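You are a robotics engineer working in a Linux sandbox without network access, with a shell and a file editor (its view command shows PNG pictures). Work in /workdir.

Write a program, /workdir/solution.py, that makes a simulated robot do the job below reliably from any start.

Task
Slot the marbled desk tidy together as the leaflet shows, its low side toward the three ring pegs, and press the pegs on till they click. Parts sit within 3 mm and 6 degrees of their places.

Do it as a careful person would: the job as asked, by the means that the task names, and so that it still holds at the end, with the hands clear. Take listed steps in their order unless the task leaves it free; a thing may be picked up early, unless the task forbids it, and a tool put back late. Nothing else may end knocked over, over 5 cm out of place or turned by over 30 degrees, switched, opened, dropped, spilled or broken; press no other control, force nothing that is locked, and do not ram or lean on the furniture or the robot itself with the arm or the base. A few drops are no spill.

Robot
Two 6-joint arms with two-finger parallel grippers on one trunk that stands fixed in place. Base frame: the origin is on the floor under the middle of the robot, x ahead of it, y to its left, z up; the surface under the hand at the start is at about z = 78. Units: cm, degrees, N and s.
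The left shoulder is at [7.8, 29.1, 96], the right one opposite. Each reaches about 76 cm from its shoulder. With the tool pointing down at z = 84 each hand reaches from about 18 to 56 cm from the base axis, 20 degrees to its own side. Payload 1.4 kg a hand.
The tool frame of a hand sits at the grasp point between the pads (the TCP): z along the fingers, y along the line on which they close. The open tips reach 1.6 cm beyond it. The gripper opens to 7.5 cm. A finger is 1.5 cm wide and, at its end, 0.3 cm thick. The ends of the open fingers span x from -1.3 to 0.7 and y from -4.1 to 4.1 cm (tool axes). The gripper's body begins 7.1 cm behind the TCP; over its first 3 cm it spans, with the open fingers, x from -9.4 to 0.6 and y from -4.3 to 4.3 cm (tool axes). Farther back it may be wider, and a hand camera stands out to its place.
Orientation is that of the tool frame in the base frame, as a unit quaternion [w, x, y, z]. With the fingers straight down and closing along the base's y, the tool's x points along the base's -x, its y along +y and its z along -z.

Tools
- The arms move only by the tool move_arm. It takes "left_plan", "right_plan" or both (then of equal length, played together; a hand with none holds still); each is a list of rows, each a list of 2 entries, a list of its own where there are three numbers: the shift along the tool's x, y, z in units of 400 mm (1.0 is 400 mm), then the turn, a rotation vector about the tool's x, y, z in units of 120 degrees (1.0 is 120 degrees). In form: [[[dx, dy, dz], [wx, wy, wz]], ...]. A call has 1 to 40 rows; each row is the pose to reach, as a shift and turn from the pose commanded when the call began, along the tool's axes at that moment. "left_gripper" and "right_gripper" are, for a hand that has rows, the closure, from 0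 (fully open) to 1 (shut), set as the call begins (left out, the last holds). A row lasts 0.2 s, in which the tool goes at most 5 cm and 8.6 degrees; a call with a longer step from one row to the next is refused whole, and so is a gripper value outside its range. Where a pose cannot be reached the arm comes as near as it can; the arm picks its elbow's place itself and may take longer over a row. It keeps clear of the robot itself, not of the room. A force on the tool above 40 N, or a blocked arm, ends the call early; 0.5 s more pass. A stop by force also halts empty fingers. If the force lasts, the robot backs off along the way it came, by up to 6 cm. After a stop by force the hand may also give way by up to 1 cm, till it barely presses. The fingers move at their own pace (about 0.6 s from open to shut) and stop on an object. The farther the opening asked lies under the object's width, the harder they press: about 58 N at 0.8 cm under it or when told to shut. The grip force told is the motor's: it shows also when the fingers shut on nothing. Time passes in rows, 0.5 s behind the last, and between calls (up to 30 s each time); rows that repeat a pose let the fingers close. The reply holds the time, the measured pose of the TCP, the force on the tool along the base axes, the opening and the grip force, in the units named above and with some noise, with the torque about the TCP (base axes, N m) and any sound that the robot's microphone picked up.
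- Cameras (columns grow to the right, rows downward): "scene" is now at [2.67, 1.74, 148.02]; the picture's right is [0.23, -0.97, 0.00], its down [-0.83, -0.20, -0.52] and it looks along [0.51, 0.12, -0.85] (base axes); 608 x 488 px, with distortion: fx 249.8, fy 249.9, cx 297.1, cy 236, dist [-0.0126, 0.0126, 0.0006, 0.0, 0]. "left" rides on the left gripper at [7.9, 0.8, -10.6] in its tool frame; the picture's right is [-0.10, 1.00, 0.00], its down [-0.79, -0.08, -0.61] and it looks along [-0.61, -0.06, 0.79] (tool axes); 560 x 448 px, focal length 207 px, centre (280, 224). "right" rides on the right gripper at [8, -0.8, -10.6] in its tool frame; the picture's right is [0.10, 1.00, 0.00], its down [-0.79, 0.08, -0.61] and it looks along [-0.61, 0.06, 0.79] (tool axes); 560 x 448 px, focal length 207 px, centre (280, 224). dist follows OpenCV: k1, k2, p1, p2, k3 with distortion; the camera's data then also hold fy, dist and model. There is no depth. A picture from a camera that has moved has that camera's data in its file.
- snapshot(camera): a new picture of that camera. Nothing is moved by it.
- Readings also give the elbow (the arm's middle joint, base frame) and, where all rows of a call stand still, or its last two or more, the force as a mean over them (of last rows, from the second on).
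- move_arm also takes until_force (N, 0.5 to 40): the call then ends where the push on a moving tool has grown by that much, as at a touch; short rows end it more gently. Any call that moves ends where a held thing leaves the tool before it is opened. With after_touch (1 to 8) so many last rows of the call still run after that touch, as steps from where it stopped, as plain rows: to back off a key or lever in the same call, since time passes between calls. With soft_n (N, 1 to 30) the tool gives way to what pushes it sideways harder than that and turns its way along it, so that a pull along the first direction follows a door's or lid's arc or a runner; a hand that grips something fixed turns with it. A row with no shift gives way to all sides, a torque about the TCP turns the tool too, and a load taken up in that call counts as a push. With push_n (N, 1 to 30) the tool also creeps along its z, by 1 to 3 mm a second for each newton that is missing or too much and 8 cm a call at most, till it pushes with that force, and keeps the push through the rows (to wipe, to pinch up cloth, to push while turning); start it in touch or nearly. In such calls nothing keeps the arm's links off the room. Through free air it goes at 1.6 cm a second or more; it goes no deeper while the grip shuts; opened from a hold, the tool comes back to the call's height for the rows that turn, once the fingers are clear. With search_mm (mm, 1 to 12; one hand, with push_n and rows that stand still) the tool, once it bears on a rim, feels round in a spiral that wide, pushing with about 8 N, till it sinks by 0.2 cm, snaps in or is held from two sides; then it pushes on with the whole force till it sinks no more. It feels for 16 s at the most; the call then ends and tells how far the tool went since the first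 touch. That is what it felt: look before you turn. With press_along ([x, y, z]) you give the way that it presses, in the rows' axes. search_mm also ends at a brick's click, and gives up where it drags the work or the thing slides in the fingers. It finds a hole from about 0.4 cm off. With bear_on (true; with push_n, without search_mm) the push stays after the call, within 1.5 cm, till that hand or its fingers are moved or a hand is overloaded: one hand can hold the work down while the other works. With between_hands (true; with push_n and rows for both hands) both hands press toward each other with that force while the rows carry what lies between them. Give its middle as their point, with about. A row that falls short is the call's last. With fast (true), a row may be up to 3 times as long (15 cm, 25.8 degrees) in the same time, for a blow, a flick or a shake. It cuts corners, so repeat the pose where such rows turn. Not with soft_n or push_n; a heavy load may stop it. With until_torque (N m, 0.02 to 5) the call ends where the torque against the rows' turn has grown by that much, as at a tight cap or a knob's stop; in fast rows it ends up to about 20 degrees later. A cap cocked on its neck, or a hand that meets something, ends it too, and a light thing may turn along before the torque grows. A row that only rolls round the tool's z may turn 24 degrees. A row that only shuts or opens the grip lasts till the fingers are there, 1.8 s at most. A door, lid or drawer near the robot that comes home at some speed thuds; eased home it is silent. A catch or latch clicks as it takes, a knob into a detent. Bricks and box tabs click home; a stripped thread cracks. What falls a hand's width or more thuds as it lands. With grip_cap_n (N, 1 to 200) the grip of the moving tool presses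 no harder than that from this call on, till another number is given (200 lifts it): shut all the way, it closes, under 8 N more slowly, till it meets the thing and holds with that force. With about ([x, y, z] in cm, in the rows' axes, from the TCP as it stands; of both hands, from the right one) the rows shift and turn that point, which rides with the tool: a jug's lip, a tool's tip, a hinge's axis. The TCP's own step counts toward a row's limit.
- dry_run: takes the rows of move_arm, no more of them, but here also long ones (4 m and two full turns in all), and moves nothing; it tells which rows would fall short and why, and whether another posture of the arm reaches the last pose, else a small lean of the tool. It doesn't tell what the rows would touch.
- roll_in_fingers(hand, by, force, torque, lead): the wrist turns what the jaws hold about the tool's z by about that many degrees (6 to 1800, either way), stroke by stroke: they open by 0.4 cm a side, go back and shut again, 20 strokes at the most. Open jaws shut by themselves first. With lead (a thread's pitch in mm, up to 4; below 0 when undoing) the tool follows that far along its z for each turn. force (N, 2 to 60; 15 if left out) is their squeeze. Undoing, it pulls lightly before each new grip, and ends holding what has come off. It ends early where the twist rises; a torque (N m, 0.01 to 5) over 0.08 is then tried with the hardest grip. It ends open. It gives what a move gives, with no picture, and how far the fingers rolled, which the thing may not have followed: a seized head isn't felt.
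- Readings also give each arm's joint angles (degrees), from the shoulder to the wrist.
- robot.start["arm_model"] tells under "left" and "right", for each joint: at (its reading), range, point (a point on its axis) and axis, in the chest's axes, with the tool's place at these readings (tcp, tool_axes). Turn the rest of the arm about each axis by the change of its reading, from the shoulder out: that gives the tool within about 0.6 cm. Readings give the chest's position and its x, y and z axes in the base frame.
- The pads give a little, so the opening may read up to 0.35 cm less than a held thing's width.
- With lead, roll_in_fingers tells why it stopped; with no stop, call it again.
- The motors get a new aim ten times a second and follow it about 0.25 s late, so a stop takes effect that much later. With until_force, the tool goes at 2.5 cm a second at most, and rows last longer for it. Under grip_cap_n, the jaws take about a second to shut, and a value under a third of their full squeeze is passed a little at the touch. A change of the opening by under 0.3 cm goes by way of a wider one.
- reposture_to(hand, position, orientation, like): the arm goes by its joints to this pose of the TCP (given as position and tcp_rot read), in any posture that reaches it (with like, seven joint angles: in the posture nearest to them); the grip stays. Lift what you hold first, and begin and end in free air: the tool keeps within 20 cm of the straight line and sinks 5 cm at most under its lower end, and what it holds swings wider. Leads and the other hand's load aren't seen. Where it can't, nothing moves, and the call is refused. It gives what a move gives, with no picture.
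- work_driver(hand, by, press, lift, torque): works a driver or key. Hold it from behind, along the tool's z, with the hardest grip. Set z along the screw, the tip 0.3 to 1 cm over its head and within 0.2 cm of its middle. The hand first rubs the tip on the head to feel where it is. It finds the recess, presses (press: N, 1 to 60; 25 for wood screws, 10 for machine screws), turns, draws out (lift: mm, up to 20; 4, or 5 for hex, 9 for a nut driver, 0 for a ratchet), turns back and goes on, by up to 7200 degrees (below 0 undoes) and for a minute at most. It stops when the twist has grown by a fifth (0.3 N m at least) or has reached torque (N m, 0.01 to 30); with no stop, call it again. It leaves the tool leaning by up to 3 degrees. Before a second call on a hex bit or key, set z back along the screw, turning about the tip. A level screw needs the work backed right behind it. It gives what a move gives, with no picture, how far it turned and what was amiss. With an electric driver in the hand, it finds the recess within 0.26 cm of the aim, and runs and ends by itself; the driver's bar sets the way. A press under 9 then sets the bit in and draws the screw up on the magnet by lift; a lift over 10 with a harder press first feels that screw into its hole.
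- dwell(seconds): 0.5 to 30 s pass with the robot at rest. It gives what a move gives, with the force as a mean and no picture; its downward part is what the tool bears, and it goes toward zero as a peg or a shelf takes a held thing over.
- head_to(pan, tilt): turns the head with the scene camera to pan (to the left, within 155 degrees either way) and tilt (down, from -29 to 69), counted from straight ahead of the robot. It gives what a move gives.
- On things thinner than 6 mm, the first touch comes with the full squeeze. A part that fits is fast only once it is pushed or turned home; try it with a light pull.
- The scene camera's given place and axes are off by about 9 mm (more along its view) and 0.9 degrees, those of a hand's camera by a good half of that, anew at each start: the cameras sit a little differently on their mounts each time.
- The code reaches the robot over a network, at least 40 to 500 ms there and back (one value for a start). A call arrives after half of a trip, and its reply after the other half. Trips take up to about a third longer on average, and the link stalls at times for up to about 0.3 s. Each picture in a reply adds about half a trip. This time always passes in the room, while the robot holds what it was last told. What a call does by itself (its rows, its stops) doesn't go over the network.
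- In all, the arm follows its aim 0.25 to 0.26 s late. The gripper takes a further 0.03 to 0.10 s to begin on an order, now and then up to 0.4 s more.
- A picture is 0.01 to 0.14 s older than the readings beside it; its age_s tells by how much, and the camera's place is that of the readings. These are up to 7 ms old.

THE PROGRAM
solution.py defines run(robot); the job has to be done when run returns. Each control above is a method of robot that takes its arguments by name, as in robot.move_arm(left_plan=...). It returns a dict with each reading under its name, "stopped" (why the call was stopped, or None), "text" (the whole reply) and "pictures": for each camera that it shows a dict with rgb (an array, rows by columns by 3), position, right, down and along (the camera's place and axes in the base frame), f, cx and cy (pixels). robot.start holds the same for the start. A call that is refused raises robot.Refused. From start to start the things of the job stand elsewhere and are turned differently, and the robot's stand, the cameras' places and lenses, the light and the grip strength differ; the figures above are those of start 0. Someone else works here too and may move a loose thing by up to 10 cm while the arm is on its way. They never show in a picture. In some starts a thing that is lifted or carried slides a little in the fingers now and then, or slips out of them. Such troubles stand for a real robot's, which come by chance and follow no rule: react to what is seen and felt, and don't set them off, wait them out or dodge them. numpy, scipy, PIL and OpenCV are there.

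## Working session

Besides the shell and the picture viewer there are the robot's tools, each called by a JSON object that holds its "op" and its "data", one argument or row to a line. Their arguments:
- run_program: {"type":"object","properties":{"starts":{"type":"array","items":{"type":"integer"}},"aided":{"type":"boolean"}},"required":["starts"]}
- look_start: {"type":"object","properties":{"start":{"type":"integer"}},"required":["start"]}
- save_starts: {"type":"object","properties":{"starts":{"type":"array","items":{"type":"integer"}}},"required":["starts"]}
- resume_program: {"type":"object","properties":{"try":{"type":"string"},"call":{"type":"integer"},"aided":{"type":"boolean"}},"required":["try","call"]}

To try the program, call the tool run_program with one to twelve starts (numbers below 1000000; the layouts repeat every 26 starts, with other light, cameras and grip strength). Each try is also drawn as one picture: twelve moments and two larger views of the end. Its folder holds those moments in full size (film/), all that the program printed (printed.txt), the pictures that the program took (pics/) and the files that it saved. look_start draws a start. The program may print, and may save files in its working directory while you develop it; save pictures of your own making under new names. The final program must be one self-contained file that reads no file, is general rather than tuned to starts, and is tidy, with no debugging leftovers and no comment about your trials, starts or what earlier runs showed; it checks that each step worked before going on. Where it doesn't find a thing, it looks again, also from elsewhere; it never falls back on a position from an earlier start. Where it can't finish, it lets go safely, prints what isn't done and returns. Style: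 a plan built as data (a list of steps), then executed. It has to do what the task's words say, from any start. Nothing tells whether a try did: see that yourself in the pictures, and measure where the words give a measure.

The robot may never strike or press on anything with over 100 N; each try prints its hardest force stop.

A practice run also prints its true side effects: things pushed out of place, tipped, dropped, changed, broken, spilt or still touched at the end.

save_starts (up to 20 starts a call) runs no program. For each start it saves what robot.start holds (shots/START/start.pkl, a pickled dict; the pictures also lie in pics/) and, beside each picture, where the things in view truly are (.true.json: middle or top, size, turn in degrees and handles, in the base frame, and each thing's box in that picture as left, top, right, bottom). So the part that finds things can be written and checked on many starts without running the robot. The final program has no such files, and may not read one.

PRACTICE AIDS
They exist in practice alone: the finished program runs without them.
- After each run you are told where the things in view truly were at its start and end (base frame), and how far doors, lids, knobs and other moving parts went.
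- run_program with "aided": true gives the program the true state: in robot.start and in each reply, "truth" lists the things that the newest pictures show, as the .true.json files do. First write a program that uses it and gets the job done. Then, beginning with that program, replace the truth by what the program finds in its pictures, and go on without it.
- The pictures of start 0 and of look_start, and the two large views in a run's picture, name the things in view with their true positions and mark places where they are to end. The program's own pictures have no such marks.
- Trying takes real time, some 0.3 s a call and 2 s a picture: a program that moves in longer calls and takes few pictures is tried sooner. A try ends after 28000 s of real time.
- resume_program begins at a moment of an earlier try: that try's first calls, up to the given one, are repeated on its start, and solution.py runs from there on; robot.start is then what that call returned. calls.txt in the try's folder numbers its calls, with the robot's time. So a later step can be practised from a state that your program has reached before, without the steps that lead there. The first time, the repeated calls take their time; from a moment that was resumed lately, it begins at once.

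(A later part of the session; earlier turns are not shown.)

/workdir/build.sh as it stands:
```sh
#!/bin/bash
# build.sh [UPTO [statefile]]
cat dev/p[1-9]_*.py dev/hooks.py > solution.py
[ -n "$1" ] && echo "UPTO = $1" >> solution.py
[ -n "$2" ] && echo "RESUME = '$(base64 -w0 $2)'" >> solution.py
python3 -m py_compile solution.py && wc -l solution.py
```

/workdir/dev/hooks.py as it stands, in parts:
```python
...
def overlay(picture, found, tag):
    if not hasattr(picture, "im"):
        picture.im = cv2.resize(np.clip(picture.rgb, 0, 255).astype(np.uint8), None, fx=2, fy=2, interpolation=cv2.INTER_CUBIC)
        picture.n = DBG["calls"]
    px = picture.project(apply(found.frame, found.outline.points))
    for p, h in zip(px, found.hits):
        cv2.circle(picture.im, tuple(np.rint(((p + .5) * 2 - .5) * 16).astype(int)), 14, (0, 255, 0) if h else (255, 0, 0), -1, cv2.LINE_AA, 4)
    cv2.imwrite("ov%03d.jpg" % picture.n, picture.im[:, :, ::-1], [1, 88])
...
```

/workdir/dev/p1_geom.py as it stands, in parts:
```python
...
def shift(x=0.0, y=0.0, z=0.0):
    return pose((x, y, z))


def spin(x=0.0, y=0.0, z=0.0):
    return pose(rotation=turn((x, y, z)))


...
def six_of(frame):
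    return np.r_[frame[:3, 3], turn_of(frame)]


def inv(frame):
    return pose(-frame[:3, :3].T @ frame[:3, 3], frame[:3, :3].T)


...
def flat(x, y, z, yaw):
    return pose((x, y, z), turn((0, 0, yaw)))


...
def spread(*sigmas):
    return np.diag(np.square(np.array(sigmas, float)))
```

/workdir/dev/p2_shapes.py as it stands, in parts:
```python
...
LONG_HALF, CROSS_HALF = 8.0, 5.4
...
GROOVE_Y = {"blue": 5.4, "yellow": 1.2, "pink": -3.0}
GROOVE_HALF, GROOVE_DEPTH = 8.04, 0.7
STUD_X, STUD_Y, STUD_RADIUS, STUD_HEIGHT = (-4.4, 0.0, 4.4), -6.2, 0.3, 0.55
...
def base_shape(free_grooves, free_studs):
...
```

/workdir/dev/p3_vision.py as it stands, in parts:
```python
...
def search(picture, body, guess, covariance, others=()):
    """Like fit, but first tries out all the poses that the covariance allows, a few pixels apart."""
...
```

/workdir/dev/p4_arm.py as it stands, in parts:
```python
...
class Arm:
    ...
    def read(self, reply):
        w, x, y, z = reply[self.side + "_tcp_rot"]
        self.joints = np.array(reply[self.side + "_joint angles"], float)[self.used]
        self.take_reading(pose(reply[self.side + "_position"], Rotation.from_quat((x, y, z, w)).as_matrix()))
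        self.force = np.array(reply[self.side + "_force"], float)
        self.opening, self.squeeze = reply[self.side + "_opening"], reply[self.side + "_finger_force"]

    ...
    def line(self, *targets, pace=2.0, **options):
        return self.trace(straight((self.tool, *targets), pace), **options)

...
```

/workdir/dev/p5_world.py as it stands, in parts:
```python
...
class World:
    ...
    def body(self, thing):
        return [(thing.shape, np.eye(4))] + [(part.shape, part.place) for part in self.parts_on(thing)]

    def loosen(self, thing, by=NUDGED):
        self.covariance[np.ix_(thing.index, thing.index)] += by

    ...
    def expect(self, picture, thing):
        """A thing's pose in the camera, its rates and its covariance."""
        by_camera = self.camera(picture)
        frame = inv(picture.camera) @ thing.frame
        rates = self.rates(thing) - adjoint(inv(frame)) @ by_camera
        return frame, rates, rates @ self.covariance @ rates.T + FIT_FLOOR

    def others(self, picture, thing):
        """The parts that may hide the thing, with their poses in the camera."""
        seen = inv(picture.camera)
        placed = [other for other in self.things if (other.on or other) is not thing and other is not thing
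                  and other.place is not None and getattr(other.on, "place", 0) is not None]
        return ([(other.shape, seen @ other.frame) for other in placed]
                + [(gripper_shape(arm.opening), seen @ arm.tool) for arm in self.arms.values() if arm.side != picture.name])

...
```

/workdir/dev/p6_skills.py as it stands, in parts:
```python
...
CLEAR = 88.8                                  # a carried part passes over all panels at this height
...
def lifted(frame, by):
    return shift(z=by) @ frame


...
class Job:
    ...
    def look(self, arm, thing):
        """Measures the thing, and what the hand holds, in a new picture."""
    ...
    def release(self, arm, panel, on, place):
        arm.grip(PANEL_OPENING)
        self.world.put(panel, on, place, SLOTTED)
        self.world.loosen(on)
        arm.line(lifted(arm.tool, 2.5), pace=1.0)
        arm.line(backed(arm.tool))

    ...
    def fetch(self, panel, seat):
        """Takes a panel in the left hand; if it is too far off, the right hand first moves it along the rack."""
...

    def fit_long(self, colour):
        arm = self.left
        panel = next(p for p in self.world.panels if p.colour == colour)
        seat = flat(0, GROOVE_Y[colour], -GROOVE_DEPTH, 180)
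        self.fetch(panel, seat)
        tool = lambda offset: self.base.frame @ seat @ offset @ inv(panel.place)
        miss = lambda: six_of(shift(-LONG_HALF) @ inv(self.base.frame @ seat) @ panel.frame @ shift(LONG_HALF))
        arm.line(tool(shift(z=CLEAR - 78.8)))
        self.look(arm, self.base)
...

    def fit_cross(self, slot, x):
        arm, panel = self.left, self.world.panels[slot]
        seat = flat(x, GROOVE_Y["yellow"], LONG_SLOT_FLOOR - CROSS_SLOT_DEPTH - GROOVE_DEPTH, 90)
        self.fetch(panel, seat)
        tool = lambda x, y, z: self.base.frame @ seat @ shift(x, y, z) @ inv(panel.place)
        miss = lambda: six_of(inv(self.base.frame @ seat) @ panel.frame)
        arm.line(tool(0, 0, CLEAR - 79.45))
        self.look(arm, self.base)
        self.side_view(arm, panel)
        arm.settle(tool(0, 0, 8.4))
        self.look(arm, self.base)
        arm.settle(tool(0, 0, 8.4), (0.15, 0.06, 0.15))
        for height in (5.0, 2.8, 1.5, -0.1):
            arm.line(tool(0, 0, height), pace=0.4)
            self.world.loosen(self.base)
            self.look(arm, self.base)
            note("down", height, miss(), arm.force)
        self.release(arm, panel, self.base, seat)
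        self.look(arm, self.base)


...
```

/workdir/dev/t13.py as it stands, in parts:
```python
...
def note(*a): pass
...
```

View /workdir/start0/pics/000_scene.png

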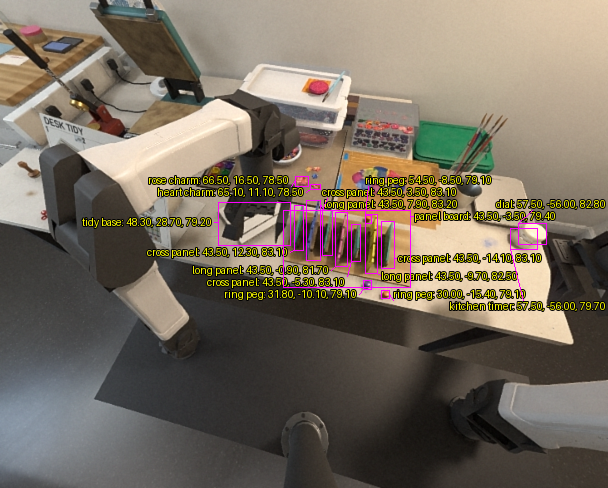

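```bash
cd /workdir && ls runs/012_start0 runs/013_start0 | head -120; cat runs/012_start0/log.txt | cut -c1-200 | head -120; python3 tt.py | head -80; cat tt.py
```

```text
runs/012_start0:
calls.txt
film
film.png
log.txt
ov000.jpg
ov003.jpg
ov005.jpg
ov007.jpg
ov011.jpg
ov015.jpg
ov018.jpg
ov020.jpg
ov022.jpg
ov024.jpg
ov028.jpg
ov030.jpg
ov033.jpg
ov035.jpg
ov036.jpg
ov040.jpg
ov042.jpg
ov044.jpg
ov046.jpg
ov050.jpg
ov054.jpg
ov056.jpg
ov059.jpg
ov061.jpg
ov062.jpg
ov065.jpg
ov068.jpg
ov071.jpg
ov074.jpg
ov077.jpg
ov081.jpg
ov083.jpg
ov084.jpg
ov087.jpg
ov093.jpg
ov095.jpg
ov096.jpg
ov099.jpg
ov102.jpg
ov104.jpg
ov105.jpg
ov108.jpg
ov112.jpg
ov115.jpg
ov118.jpg
ov120.jpg
ov121.jpg
ov125.jpg
ov127.jpg
ov129.jpg
ov131.jpg
ov133.jpg
ov137.jpg
ov139.jpg
pics
printed.txt
solution.py
state00_0.pkl
state01_1.pkl
state02_15.pkl
state03_40.pkl
state04_125.pkl

runs/013_start0:
calls.txt
film
film.png
log.txt
ov042.jpg
ov044.jpg
ov046.jpg
ov050.jpg
ov054.jpg
ov056.jpg
ov060.jpg
ov062.jpg
ov063.jpg
ov066.jpg
ov069.jpg
ov071.jpg
ov072.jpg
ov075.jpg
ov078.jpg
ov080.jpg
ov081.jpg
ov084.jpg
ov087.jpg
ov089.jpg
ov090.jpg
ov093.jpg
ov096.jpg
ov098.jpg
ov099.jpg
ov102.jpg
ov108.jpg
ov111.jpg
ov114.jpg
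ov117.jpg
ov121.jpg
ov123.jpg
ov124.jpg
ov127.jpg
ov130.jpg
ov132.jpg
ov133.jpg
ov136.jpg
ov139.jpg
ov141.jpg
ov142.jpg
ov146.jpg
pics
printed.txt
solution.py
state03_40.pkl
  0    0 ===== 0 survey []
  0    0 sweep scene rack [('0.65', 156), ('0.65', 155), ('0.65', 156), ('0.67', 164), ('0.58', 138), ('0.23', 58)] [44.2 -8. ] 0.0
  0    0 see left rack 0.72 256 [-0.06 -1.66  1.81 -1.8  -4.89 -4.87]
  0    0 sweep left base [('0.99', 136), ('0.75', 108), ('0.74', 107), ('0.43', 40), ('0.50', 61), ('0.99', 136)] [47.41 27.6 ] 140.0
  1    6 ===== 1 turn_base [-135]
  1    6 turn -7.063751296184591 -7.063751296184591
  3    9 see left base 1.00 384 [ 0.31 -0.62 -0.68 -0.28  0.11  0.14]
  5   11 see left base 0.98 465 [ 0.19 -0.04 -0.09  0.07  0.    0.07]
  7   13 see left base 0.99 463 [ 0.02 -0.01 -0.04  0.06  0.03  0.01]
 10   17 gripped base 3.59 40.4 [0.1 0.4 0.5]
 11   17 see left base 0.97 441 [-0.16  0.03  0.02 -0.05 -0.05 -0.09]
 12   20 turned 3.6 41.0 [ 4.6 -1.4  1.8]
 15   22 see left base 0.97 429 [-0.12 -0.1   0.04  0.11 -0.28 -0.45]
 15   22 ===== 2 fit_long ['blue']
 15   22 hold [  0.2   0.    7.8   0.  155.    0. ]
 18   29 see left rack 0.74 480 [-0.16 -0.2   0.19 -0.53 -0.08 -0.4 ]
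 20   30 see left rack 0.70 461 [ 0.08  0.17  0.02 -0.06 -0.01  0.12]
 22   32 see left rack 0.61 413 [-0.01  0.03 -0.02 -0.13 -0.15  0.06]
 23   34 gripped 0.42 58.2 [-0.3 -0.8  2. ] [-0.05 -0.02  0.    0.3   0.25  0.02]
 24   34 see left rack 0.62 392 [-0.   -0.01  0.   -0.04 -0.01 -0.01]
 28   41 see left base 0.98 292 [-0.1  -0.02 -0.    0.12 -0.01 -0.06]
 28   41 held blue panel 0.61 86 [ 0.01 -0.03 -0.35]
 30   43 see left base 0.93 381 [ 0.05 -0.05  0.06  0.1   0.06  0.1 ]
 30   43 held blue panel 0.71 100 [0.04 0.12 0.11]
 31   45 HOVER 0.0 [ 0.42  0.02  1.01 -0.26 -3.92 -0.23]
 33   49 see left base 0.96 383 [-0.    0.07 -0.    0.05  0.04 -0.11]
 33   49 held blue panel 0.74 85 [-0.03 -0.05 -0.07]
 33   49 CORNER [ 0.67 -0.04  0.05  0.09 -4.39  0.46] [0.1 0.1 0.6]
 35   54 see left base 0.97 384 [-0.01 -0.01  0.02 -0.02 -0.08 -0.04]
 35   54 held blue panel 0.69 60 [0.03 0.09 0.13]
 35   54 DOWN [ 0.08  0.01 -0.1   0.02 -1.02  0.09] [-5.3  0.2 -1. ]
 36   54 see scene base 0.88 22 [-0.08 -0.17  0.09 -0.05 -0.05 -0.04]
 36   54 SIDE 0.66 21 [-0.02  0.07  0.07 -0.02  0.31 -0.01]
 40   59 see left base 0.95 417 [ 0.03 -0.09 -0.01  0.06  0.06  0.14]
 40   59 ===== 3 fit_long ['yellow']
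 40   59 hold [  0.2   0.    6.3   0.  155.    0. ]
 42   64 see left rack 0.68 375 [ 0.02 -0.15  0.02 -0.16  0.15 -0.02]
 44   66 see left rack 0.69 404 [ 0.15  0.15 -0.   -0.    0.01  0.25]
 46   68 see left rack 0.59 354 [-0.01  0.    0.    0.09 -0.09  0.09]
 49   72 gripped 0.42 57.5 [ 4.4 -6.8  1.3] [-0.1  -0.04 -0.07  0.05 -0.14 -0.11]
 50   72 see left rack 0.58 319 [-0.04 -0.03  0.01 -0.15 -0.02 -0.14]
 54   80 see left base 0.85 259 [-0.02  0.11 -0.02  0.    0.06 -0.22]
 54   80 held yellow panel 0.63 77 [ 0.02 -0.01 -0.48]
 56   83 see left base 0.69 294 [ 0.09 -0.03  0.11  0.18  0.06  0.03]
 56   83 held yellow panel 0.57 70 [ 0.01  0.19 -0.04]
 57   84 HOVER 0.0 [ 0.43 -0.01  0.86 -0.13 -4.09 -0.22]
 59   88 see left base 0.70 300 [-0.04  0.05 -0.01  0.11  0.02 -0.05]
 59   88 held yellow panel 0.61 63 [0.   0.04 0.  ]
 59   88 CORNER [ 0.5   0.02  0.23 -0.05 -3.93 -0.09] [3.3 0.  0.6]
 61   93 see left base 0.70 299 [ 0.03  0.02 -0.03  0.09 -0.06 -0.04]
 61   93 held yellow panel 0.74 56 [0.01 0.04 0.07]
 61   93 DOWN [-0.02  0.04 -0.02 -0.03 -1.04  0.16] [-2.6 -0.2  2.8]
 62   93 see scene base 0.81 61 [-0.11 -0.19  0.07  0.06 -0.02 -0.06]
 62   93 SIDE 0.62 16 [-0.12  0.01 -0.02 -0.01  0.66 -0.02]
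 65   97 see left base 0.73 294 [ 0.06 -0.07  0.1  -0.06  0.08  0.13]
 65   97 held yellow panel 0.62 76 [ 0.   -0.    0.04]
 66   98 HOVER 0.0 [ 0.42 -0.03  0.88 -0.34 -4.32 -0.12]
 68  103 see left base 0.70 296 [-0.    0.09 -0.12  0.15 -0.03 -0.18]
 68  103 held yellow panel 0.75 92 [-0.03 -0.09 -0.01]
 68  103 CORNER [ 0.6   0.12  0.59  0.41 -3.98  0.72] [-0.8  0.2  7.8]
 71  106 see left base 0.65 295 [-0.03 -0.03  0.08 -0.02  0.04  0.1 ]
 71  106 held yellow panel 0.66 82 [ 0.   -0.02 -0.03]
 72  108 HOVER 0.12 [ 0.38  0.08  0.87 -0.23 -3.98 -0.03]
 74  112 see left base 0.67 291 [ 0.03  0.02 -0.03  0.04 -0.03 -0.13]
 74  112 held yellow panel 0.59 69 [-0.01 -0.02  0.2 ]
 74  112 CORNER [ 0.66  0.15  0.49  0.29 -4.07  0.64] [ 1.1 -0.3  6.7]
 77  115 see left base 0.73 294 [-0.09  0.06  0.08 -0.03  0.04 -0.1 ]
 77  115 held yellow panel 0.57 71 [ 0.01  0.1  -0.11]
 79  118 HOVER 0.12 [ 0.5   0.17  0.91 -0.14 -4.03 -0.39]
 81  122 see left base 0.70 301 [ 0.07 -0.07 -0.    0.    0.02  0.15]
 81  122 held yellow panel 0.62 62 [-0.    0.02 -0.11]
 81  122 CORNER [ 0.68 -0.03  0.11  0.23 -4.02 -0.11] [ 1.2 -0.7 -0.2]
 83  127 see left base 0.70 299 [-0.01  0.05 -0.02  0.02 -0.1  -0.05]
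 83  127 held yellow panel 0.74 56 [-0.   -0.02 -0.01]
 83  127 DOWN [ 0.12  0.02 -0.1  -0.03 -1.43  0.24] [-4.4 -0.1 -1. ]
 84  127 see scene base 0.79 59 [-0.02 -0.05 -0.01  0.07  0.07  0.06]
 84  127 SIDE 0.64 16 [-0.23  0.01  0.01 -0.01  1.09 -0.03]
 87  131 see left base 0.72 291 [ 0.05 -0.08  0.04 -0.02  0.07  0.13]
 87  131 held yellow panel 0.58 71 [-0.   -0.04  0.02]
 91  135 HOVER -0.12 [ 0.5  -0.16  0.92 -0.12 -4.09  0.32]
 93  140 see left base 0.70 298 [-0.03  0.06 -0.    0.04  0.02 -0.07]
 93  140 held yellow panel 0.59 65 [ 0.    0.02 -0.  ]
 93  140 CORNER [ 0.51 -0.04  0.39  0.13 -3.38 -0.12] [1.6 0.8 0.2]
 95  144 see left base 0.70 301 [ 0.01 -0.   -0.02  0.01 -0.08 -0.08]
 95  144 held yellow panel 0.71 55 [-0.01 -0.01 -0.01]
 95  144 DOWN [ 0.13  0.01 -0.2  -0.38 -1.6   0.11] [-4.1 -1.   0.3]
 96  144 see scene base 0.82 62 [-0.03 -0.01 -0.02  0.07  0.05  0.05]
 96  144 SIDE 0.58 14 [-0.19  0.01  0.01 -0.01  0.87 -0.02]
 99  148 see left base 0.73 291 [ 0.05 -0.05  0.06 -0.05  0.07  0.12]
 99  148 held yellow panel 0.65 81 [0.01 0.04 0.04]
100  150 HOVER -0.12 [ 0.47 -0.07  1.02  0.1  -4.04 -0.04]
102  154 see left base 0.69 296 [-0.03  0.06  0.    0.03  0.   -0.11]
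102  154 held yellow panel 0.57 57 [-0.   -0.01 -0.04]
102  154 CORNER [ 0.59 -0.05  0.11  0.   -4.19  0.2 ] [ 4.7  0.9 -1.6]
104  159 see left base 0.69 299 [-0.05  0.08 -0.02  0.01 -0.11 -0.13]
104  159 held yellow panel 0.72 55 [-0.    0.04  0.06]
104  159 DOWN [ 0.13  0.02 -0.15  0.   -1.22 -0.03] [-5.  -0.2 -1.3]
105  159 see scene base 0.77 58 [ 0.01 -0.05  0.01  0.06  0.03  0.05]
105  159 SIDE 0.62 13 [-0.22  0.01  0.01 -0.01  1.21 -0.03]
108  163 see left base 0.72 290 [ 0.06 -0.08  0.03 -0.01  0.08  0.2 ]
108  163 held yellow panel 0.59 72 [-0.   -0.09  0.02]
110  166 HOVER 0.12 [ 0.64  0.13  0.99 -0.01 -3.95 -0.29]
112  170 see left base 0.70 298 [ 0.02  0.02 -0.07  0.08 -0.02 -0.06]
112  170 held yellow panel 0.62 71 [-0.01 -0.04  0.02]
112  170 CORNER [ 0.43  0.15  0.48  0.23 -3.77  0.65] [-0.7 -0.6  7. ]
115  173 see left base 0.73 296 [-0.13  0.12  0.06 -0.06  0.03 -0.28]
115  173 held yellow panel 0.63 78 [ 0.01  0.05 -0.01]
116  175 HOVER 0.12 [ 0.42  0.1   0.98 -0.17 -4.13  0.12]
118  180 see left base 0.69 299 [ 0.13 -0.06 -0.09  0.07 -0.05  0.16]
118  180 held yellow panel 0.65 74 [-0.01 -0.06  0.18]
118  180 CORNER [ 0.74  0.21  0.41  0.45 -4.19 -0.07] [ 0.6 -0.4  7.7]
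120  184 see left base 0.68 308 [ 0.06  0.07 -0.15  0.07 -0.39  0.05]
120  184 held yellow panel 0.34 32 [-0.01  0.09 -0.11]
120  184 DOWN [ 1.11  0.42  0.05  0.22 -3.62 -1.13] [-6.8  1.9 14. ]
121  184 see scene base 0.75 63 [-0.09 -0.07  0.    0.04  0.1   0.01]
121  184 SIDE 0.54 13 [-0.19  0.    0.04  0.   -0.13  0.  ]
125  190 see left base 0.58 222 [-0.02 -0.11  0.12 -0.2   0.15  0.24]
125  190 ===== 4 fit_long ['pink']
125  190 hold [  0.2   0.    4.8   0.  155.    0. ]
127  195 see left rack 0.72 348 [-0.   -0.06 -0.04  0.05  0.13  0.01]
== 0 [29.04, 16.56, 100.1] [27.53, -44.1, 99.9] [13.5, 58.7] [-0.0, 0.01, 96.0] 249.8 206.9
   tidy base [48.3, 28.7, 79.2] [18.0, 16.0, 2.2] 139.0
   panel board [43.5, -3.5, 79.4] [37.0, 19.0, 2.9] -90.0
   pegs [([54.5, -8.5, 79.1], 1.8), ([31.8, -10.1, 79.1], 1.8), ([30.0, -15.4, 79.1], 1.8)]
    [('c', 43.5, 12.3, 8.4, 0.0), ('l', 43.5, 7.9, 8.7, 0.0), ('c', 43.5, 3.5, 8.4, 0.0), ('l', 43.5, -0.9, 5.7, 0.0), ('c', 43.5, -5.3, 8.4, 180.0), ('l', 43.5, -9.7, 7.2, 0.0), ('c', 43.5, -14.1, 8.4, 0.0)]
    [('dial', [57.5, -56.0, 82.8]), ('kitchen timer', [57.5, -56.0, 79.7]), ('heart charm', [65.1, 11.1, 78.5]), ('rose charm', [66.5, 16.5, 78.5])]
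== 1 [29.12, 16.44, 100.09] [27.8, -43.69, 100.05] [6.0, 59.1] [0.0, -0.02, 96.03] 286.0 206.9
   tidy base [43.1, 31.8, 79.1] [18.0, 16.0, 2.2] 73.0
   panel board [43.5, -3.5, 79.4] [37.0, 19.0, 2.9] -90.0
   pegs [([31.6, -7.7, 79.1], 1.8), ([51.4, -21.0, 80.0], 1.8), ([37.7, -19.1, 80.0], 1.8)]
    [('c', 43.5, 12.3, 8.4, 0.0), ('l', 43.5, 7.9, 8.7, 0.0), ('c', 43.5, 3.5, 8.4, 0.0), ('l', 43.5, -0.9, 5.7, 0.0), ('c', 43.5, -5.3, 8.4, 180.0), ('l', 43.5, -9.7, 7.2, 0.0), ('c', 43.5, -14.1, 8.4, 0.0)]
    [('dial', [57.5, -56.0, 82.8]), ('kitchen timer', [57.5, -56.0, 79.7]), ('heart charm', [65.1, 11.1, 78.5]), ('rose charm', [66.5, 16.5, 78.5])]
== 2 [26.26, 7.77, 100.06] [35.19, -23.02, 100.1] [-0.8, 56.6] [-0.03, -0.0, 95.98] 273.3 206.9
   tidy base [47.4, 19.5, 79.1] [18.0, 16.0, 2.2] 25.0
   panel board [49.6, -15.6, 79.4] [37.0, 19.0, 2.9] -92.0
   pegs [([36.7, -10.3, 79.1], 1.8), ([34.9, -27.9, 79.1], 1.8), ([57.4, -29.8, 80.0], 1.8)]
    [('c', 50.0, 0.2, 8.4, -2.0), ('l', 49.9, -4.2, 8.7, -2.0), ('c', 49.8, -8.6, 8.4, -2.0), ('l', 49.7, -13.0, 5.7, -2.0), ('c', 49.5, -17.4, 8.4, 178.0), ('l', 49.4, -21.8, 7.2, -2.0), ('c', 49.3, -26.2, 8.4, -2.0)]
    [('baking paper', [73.0, -24.1, 78.2])]
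== 3 [25.82, 8.84, 100.12] [29.52, -15.59, 100.12] [1.7, 61.2] [0.0, 0.01, 95.98] 307.3 206.9
   tidy base [47.0, 23.4, 79.2] [18.0, 16.0, 2.2] -107.0
   panel board [38.5, -8.5, 79.4] [37.0, 19.0, 2.9] -90.0
   pegs [([27.2, -18.5, 79.1], 1.8), ([49.8, -18.9, 79.1], 1.8), ([26.9, -25.1, 79.1], 1.8)]
    [('c', 38.5, 7.3, 8.4, 0.0), ('l', 38.5, 2.9, 8.7, 0.0), ('c', 38.5, -1.5, 8.4, 0.0), ('l', 38.5, -5.9, 5.7, 0.0), ('c', 38.5, -10.3, 8.4, 180.0), ('l', 38.5, -14.7, 7.2, 0.0), ('c', 38.5, -19.1, 8.4, 0.0)]
    [('baking paper', [63.0, -19.1, 78.2]), ('heart charm', [60.1, 6.1, 78.5]), ('rose charm', [61.5, 11.5, 78.5]), ('baking paper', [65.9, -19.3, 78.2])]
== 4 [28.76, 17.07, 103.18] [26.36, -7.27, 100.08] [8.7, 61.5] [0.01, 0.0, 95.99] 285.1 206.9
   tidy base [45.6, 28.2, 79.2] [18.0, 16.0, 2.2] -166.0
   panel board [34.6, -4.8, 79.4] [37.0, 19.0, 2.9] -89.0
   pegs [([27.1, -20.8, 80.0], 1.8), ([31.3, -19.5, 80.0], 1.8), ([49.4, 4.8, 79.1], 1.8)]
    [('c', 34.4, 11.0, 8.4, 1.0), ('l', 34.5, 6.6, 8.7, 1.0), ('c', 34.5, 2.2, 8.4, 1.0), ('l', 34.6, -2.2, 5.7, 1.0), ('c', 34.6, -6.6, 8.4, -179.0), ('l', 34.7, -11.0, 7.2, 1.0), ('c', 34.7, -15.4, 8.4, 1.0)]
    [('heart charm', [60.1, 11.1, 78.5]), ('rose charm', [61.5, 16.5, 78.5]), ('baking paper', [63.0, -14.1, 78.2]), ('star charm', [65.1, 12.2, 78.4])]
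== 5 [30.97, 12.78, 100.1] [24.62, -47.81, 100.06] [11.9, 63.5] [-0.01, -0.01, 96.01] 270.7 206.9
   tidy base [46.4, 24.6, 79.1] [18.0, 16.0, 2.2] 101.0
   panel board [48.5, -13.5, 79.4] [37.0, 19.0, 2.9] -90.0
   pegs [([59.7, -18.8, 79.1], 1.8), ([37.0, -18.8, 79.1], 1.8), ([51.4, -27.4, 80.0], 1.8)]
    [('c', 48.5, 2.3, 8.4, 0.0), ('l', 48.5, -2.1, 8.7, 0.0), ('c', 48.5, -6.5, 8.4, 0.0), ('l', 48.5, -10.9, 5.7, 0.0), ('c', 48.5, -15.3, 8.4, 180.0), ('l', 48.5, -19.7, 7.2, 0.0), ('c', 48.5, -24.1, 8.4, 0.0)]
    []
== 6 [27.03, 4.34, 100.1] [30.0, -25.68, 100.1] [-11.3, 58.5] [0.02, 0.0, 96.0] 241.0 206.9
   tidy base [49.6, 13.5, 79.1] [18.0, 16.0, 2.2] -26.0
   panel board [47.2, -21.1, 79.4] [37.0, 19.0, 2.9] -93.0
   pegs [([43.6, -35.3, 80.0], 1.8), ([59.6, -22.9, 79.1], 1.8), ([37.7, -32.3, 80.0], 1.8)]
    [('c', 47.9, -5.3, 8.4, -3.0), ('l', 47.7, -9.7, 8.7, -3.0), ('c', 47.5, -14.1, 8.4, -3.0), ('l', 47.3, -18.5, 5.7, -3.0), ('c', 47.1, -22.9, 8.4, 177.0), ('l', 46.9, -27.2, 7.2, -3.0), ('c', 46.7, -31.6, 8.4, -3.0)]
    []
== 7 [30.78, 12.95, 100.1] [24.46, -48.14, 100.03] [17.0, 61.8] [0.02, 0.02, 96.0] 239.8 206.9
   tidy base [47.2, 21.4, 79.1] [18.0, 16.0, 2.2] 153.0
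   panel board [48.5, -13.5, 79.4] [37.0, 19.0, 2.9] -90.0
   pegs [([35.8, -12.0, 79.1], 1.8), ([37.5, -21.4, 79.1], 1.8), ([37.4, -28.7, 79.1], 1.8)]
    [('c', 48.5, 2.3, 8.4, 0.0), ('l', 48.5, -2.1, 8.7, 0.0), ('c', 48.5, -6.5, 8.4, 0.0), ('l', 48.5, -10.9, 5.7, 0.0), ('c', 48.5, -15.3, 8.4, 180.0), ('l', 48.5, -19.7, 7.2, 0.0), ('c', 48.5, -24.1, 8.4, 0.0)]
    []
== 8 [27.12, 3.83, 100.08] [30.62, -24.92, 100.09] [-8.1, 59.6] [0.01, -0.01, 95.99] 244.5 206.9
   tidy base [45.3, 12.4, 79.1] [18.0, 16.0, 2.2] 113.0
   panel board [42.5, -21.7, 79.4] [37.0, 19.0, 2.9] -88.0
   pegs [([54.1, -13.2, 79.1], 1.8), ([34.4, -24.4, 80.0], 1.8), ([50.9, -21.9, 80.0], 1.8)]
    [('c', 41.9, -5.9, 8.4, 2.0), ('l', 42.0, -10.3, 8.7, 2.0), ('c', 42.2, -14.7, 8.4, 2.0), ('l', 42.4, -19.1, 5.7, 2.0), ('c', 42.5, -23.5, 8.4, -178.0), ('l', 42.7, -27.9, 7.2, 2.0), ('c', 42.8, -32.3, 8.4, 2.0)]
    [('baking paper', [68.0, -29.1, 78.2]), ('heart charm', [65.1, -3.9, 78.5]), ('rose charm', [66.5, 1.5, 78.5])]
== 9 [25.9, 8.58, 100.13] [29.25, -16.15, 100.09] [6.3, 57.0] [0.01, -0.01, 96.01] 318.8 206.9
   tidy base [46.0, 29.2, 79.1] [18.0, 16.0, 2.2] 103.0
   panel board [46.0, -11.6, 79.4] [37.0, 19.0, 2.9] -94.0
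   pegs [([59.9, -18.9, 79.1], 1.8), ([59.4, -14.5, 79.1], 1.8), ([37.2, -14.8, 80.0], 1.8)]
    [('c', 47.1, 4.2, 8.4, -4.0), ('l', 46.8, -0.2, 8.7, -4.0), ('c', 46.5, -4.6, 8.4, -4.0), ('l', 46.2, -9.0, 5.7, -4.0), ('c', 45.9, -13.4, 8.4, 176.0), ('l', 45.6, -17.8, 7.2, -4.0), ('c', 45.3, -22.2, 8.4, -4.0)]
    []
== 10 [33.13, 26.98, 100.1] [29.7, -39.86, 99.68] [6.0, 55.0] [-0.02, -0.0, 95.99] 296.9 206.9
   tidy base [43.1, 32.4, 79.1] [18.0, 16.0, 2.2] 5.0
   panel board [43.5, 1.5, 79.4] [37.0, 19.0, 2.9] -90.0
   pegs [([31.7, -4.5, 79.1], 1.8), ([54.4, -13.8, 79.1], 1.8), ([32.2, 10.3, 79.1], 1.8)]
    [('c', 43.5, 17.3, 8.4, 0.0), ('l', 43.5, 12.9, 8.7, 0.0), ('c', 43.5, 8.5, 8.4, 0.0), ('l', 43.5, 4.1, 5.7, 0.0), ('c', 43.5, -0.3, 8.4, 180.0), ('l', 43.5, -4.7, 7.2, 0.0), ('c', 43.5, -9.1, 8.4, 0.0)]
    [('dial', [57.5, -51.0, 82.8]), ('kitchen timer', [57.5, -51.0, 79.7]), ('rose charm', [66.5, 21.5, 78.5]), ('heart charm', [65.1, 16.1, 78.5])]
== 11 [32.62, 22.11, 100.1] [29.06, -41.66, 99.98] [22.7, 61.8] [0.0, 0.01, 96.0] 305.2 206.9
   tidy base [39.4, 38.4, 79.1] [18.0, 16.0, 2.2] 98.0
   panel board [44.7, 2.6, 79.4] [37.0, 19.0, 2.9] -89.0
   pegs [([37.4, -14.6, 80.0], 1.8), ([32.6, 16.3, 79.1], 1.8), ([50.8, -13.4, 80.0], 1.8)]
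    [('c', 44.3, 18.4, 8.4, 1.0), ('l', 44.4, 14.0, 8.7, 1.0), ('c', 44.6, 9.6, 8.4, 1.0), ('l', 44.7, 5.2, 5.7, 1.0), ('c', 44.8, 0.8, 8.4, -179.0), ('l', 44.9, -3.6, 7.2, 1.0), ('c', 45.0, -8.0, 8.4, 1.0)]
    [('dial', [57.5, -51.0, 82.8]), ('kitchen timer', [57.5, -51.0, 79.7]), ('heart charm', [65.1, 16.1, 78.5]), ('rose charm', [66.5, 21.5, 78.5])]
== 12 [25.77, 9.07, 100.09] [25.4, -47.22, 99.98] [6.3, 58.4] [0.02, -0.03, 95.98] 268.0 206.9
   tidy base [47.5, 26.2, 79.1] [18.0, 16.0, 2.2] 148.0
   panel board [48.0, -9.4, 79.4] [37.0, 19.0, 2.9] -92.0
   pegs [([60.0, -22.0, 79.1], 1.8), ([59.6, -14.0, 79.1], 1.8), ([52.9, -25.7, 80.0], 1.8)]
    [('c', 48.4, 6.3, 8.4, -2.0), ('l', 48.3, 1.9, 8.7, -2.0), ('c', 48.2, -2.5, 8.4, -2.0), ('l', 48.1, -6.8, 5.7, -2.0), ('c', 47.9, -11.2, 8.4, 178.0), ('l', 47.8, -15.6, 7.2, -2.0), ('c', 47.7, -20.0, 8.4, -2.0)]
    [('dial', [62.5, -61.0, 82.8]), ('kitchen timer', [62.5, -61.0, 79.7])]
== 13 [24.78, 11.64, 103.17] [27.2, -44.44, 99.91] [21.9, 67.2] [0.01, 0.01, 96.0] 247.4 206.9
   tidy base [42.2, 31.3, 79.1] [18.0, 16.0, 2.2] 73.0
import json,sys,pickle
for s in range(26):
    th={}
    for c in ['scene','left','right']:
        d=json.load(open(f'shots/{s}/pics/000_{c}.true.json'))
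        for t in d['things']:
            th[(t['name'],tuple(t['centre']))]=t
    d=pickle.load(open(f'shots/{s}/start.pkl','rb'))
    print('==',s,d['left_position'],d['right_position'],d['head pan, tilt'],d['chest position'], d['pictures']['scene']['f'], d['pictures']['left']['f'])
    for k,t in th.items():
        if t['name'] in('tidy base','panel board'): print('  ',t['name'],t['centre'],t['size'],t['yaw'])
    print('   pegs',[(t['centre'],t['size'][0]) for k,t in th.items() if t['name']=='ring peg'])
    P=sorted([t for k,t in th.items() if 'panel' in t['name'] and 'board' not in t['name']],key=lambda t:-t['centre'][1])
    print('   ',[(t['name'][0],t['centre'][0],t['centre'][1],t['size'][2],t['yaw']) for t in P])
    print('   ',[(t['name'],t['centre']) for k,t in th.items() if not any(w in t['name'] for w in('panel','peg','tidy'))])
```

```bash
cd /workdir && python3 - <<'EOF'
import re
s=open('dev/p2_shapes.py').read()
s=s.replace("GROOVE_HALF, GROOVE_DEPTH = 8.04, 0.7","GROOVE_HALF, GROOVE_DEPTH = 8.04, 0.6")
open('dev/p2_shapes.py','w').write(s)
s=open('dev/p6_skills.py').read()
a=s.index("    def fit_long(self, colour):"); b=s.index("    def fit_cross(self, slot, x):")
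s=s[:a]+'''    def inspect(self, arm, panel):
        picture = self.look(arm, panel.on)
        guess, _, doubt = self.world.expect(picture, panel)
        found = search(picture, self.world.body(panel), guess, doubt + spread(0.1, 0, 0.1, 4, 1, 0), self.world.others(picture, panel))
        note("INSPECT", panel.name, "%.2f" % found.share, found.count, six_of(inv(guess) @ found.frame))
        overlay(picture, found, "insp")

    def fit_long(self, colour):
        arm = self.left
        panel = next(p for p in self.world.panels if p.colour == colour)
        seat = flat(0, GROOVE_Y[colour], -GROOVE_DEPTH, 180)
        self.fetch(panel, seat)
        tool = lambda offset: self.base.frame @ seat @ offset @ inv(panel.place)
        miss = lambda: six_of(shift(-LONG_HALF) @ inv(self.base.frame @ seat) @ panel.frame @ shift(LONG_HALF))
        corner = lambda x, z, pitch: tool(shift(LONG_HALF - x, 0, z) @ spin(y=pitch) @ shift(-LONG_HALF))
        arm.line(tool(shift(z=CLEAR - 78.9)))
        self.look(arm, self.base)
        for attempt in range(4):
            arm.line(corner(0.5, 1.1, 4))
            self.look(arm, self.base)
            for _ in range(4):
                arm.line(corner(0.5, 0.8, 4))
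                if abs(miss()[1]) < 0.04:
                    break
            note("HOVER", miss())
            arm.line(corner(0.5, 0, 4), pace=0.2)
            self.world.loosen(self.base)
            self.look(arm, self.base)
            note("CORNER", miss(), arm.force)
            if miss()[2] < 0.23:
                arm.line(corner(-0.2, 0, 4), corner(-0.3, -0.05, 2), corner(-0.35, -0.2, 0), pace=0.15)
                self.world.loosen(self.base)
                self.look(arm, self.base)
                note("DOWN", miss(), arm.force)
                if (np.abs(miss()) < (0.5, 0.18, 0.45, 2, 2.2, 0.8)).all():
                    break
            arm.line(lifted(arm.tool, 1.5), pace=0.5)
            self.world.loosen(self.base)
        self.free_grooves.remove(colour)
        self.base.shape = base_shape(self.free_grooves, self.free_studs)
        self.release(arm, panel, self.base, seat)
        self.inspect(arm, panel)

'''+s[b:]
s=s.replace('''            note("down", height, miss(), arm.force)
        self.release(arm, panel, self.base, seat)
        self.look(arm, self.base)
''','''            note("down", height, miss(), arm.force)
        self.release(arm, panel, self.base, seat)
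        self.inspect(arm, panel)
''')
open('dev/p6_skills.py','w').write(s)
EOF
./build.sh
```

```text
1260 solution.py
```

{"op": "run_program", "data": {
  "starts": [0]
}}

```text
start 0: the program ran to its end; ended at 302 s after 216 calls; force stops 0; side effects: none; picture: runs/014_start0/film.png
truly, at the start (base frame, cm): tidy base middle [48.3, 28.7, 79.2], turned 139.0 degrees; long panel middle [43.5, -0.9, 81.7], turned 0.0 degrees; long panel middle [43.5, -9.7, 82.5], turned 0.0 degrees; long panel middle [43.5, 7.9, 83.2], turned 0.0 degrees; cross panel middle [43.5, 12.3, 83.1], turned 0.0 degrees; cross panel middle [43.5, 3.5, 83.1], turned 0.0 degrees; cross panel middle [43.5, -5.3, 83.1], turned 180.0 degrees; cross panel middle [43.5, -14.1, 83.1], turned 0.0 degrees; ring peg middle [54.5, -8.5, 79.1], turned 50.0 degrees; ring peg middle [31.8, -10.1, 79.1], turned -11.0 degrees; ring peg middle [30.0, -15.4, 79.1], turned 154.0 degrees; panel board middle [43.5, -3.5, 79.4], turned -90.0 degrees; dial middle [57.5, -56.0, 82.8], turned to 0.0 degrees (shut 0.0, open 355.0); kitchen timer middle [57.5, -56.0, 79.7], turned -90.0 degrees; heart charm middle [65.1, 11.1, 78.5], turned -90.0 degrees; rose charm middle [66.5, 16.5, 78.5], turned -90.0 degrees
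truly, at the end (base frame, cm): tidy base middle [43.1, 29.3, 79.1], turned -123.0 degrees; long panel middle [40.6, 30.9, 81.7], turned 57.0 degrees; long panel middle [44.1, 28.7, 82.5], turned 57.0 degrees; long panel middle [47.6, 26.4, 83.2], turned 57.0 degrees; cross panel middle [45.3, 30.5, 83.8], turned -33.0 degrees; cross panel middle [40.5, 23.1, 83.8], turned -33.0 degrees; cross panel middle [42.9, 26.8, 83.8], turned -33.0 degrees; cross panel middle [47.6, 34.2, 83.8], turned -33.0 degrees; ring peg middle [54.5, -8.5, 79.1], turned 50.0 degrees; ring peg middle [31.8, -10.1, 79.1], turned -11.0 degrees; ring peg middle [30.0, -15.4, 79.1], turned 154.0 degrees; bottle top middle [60.2, 44.9, 79.1], turned -67.0 degrees; bottle top middle [60.2, 48.7, 79.1], turned -90.0 degrees; bottle top middle [63.8, 44.9, 79.1], turned -21.0 degrees; steel cap dish middle [63.8, 46.8, 78.9], turned -90.0 degrees; bottle top middle [63.8, 48.7, 79.1], turned -44.0 degrees
truly, parts that move: dial turns from 0 (shut) to 355 (open) degrees: 0 at the start, 0 to 0 on the way, 0 at the end
```

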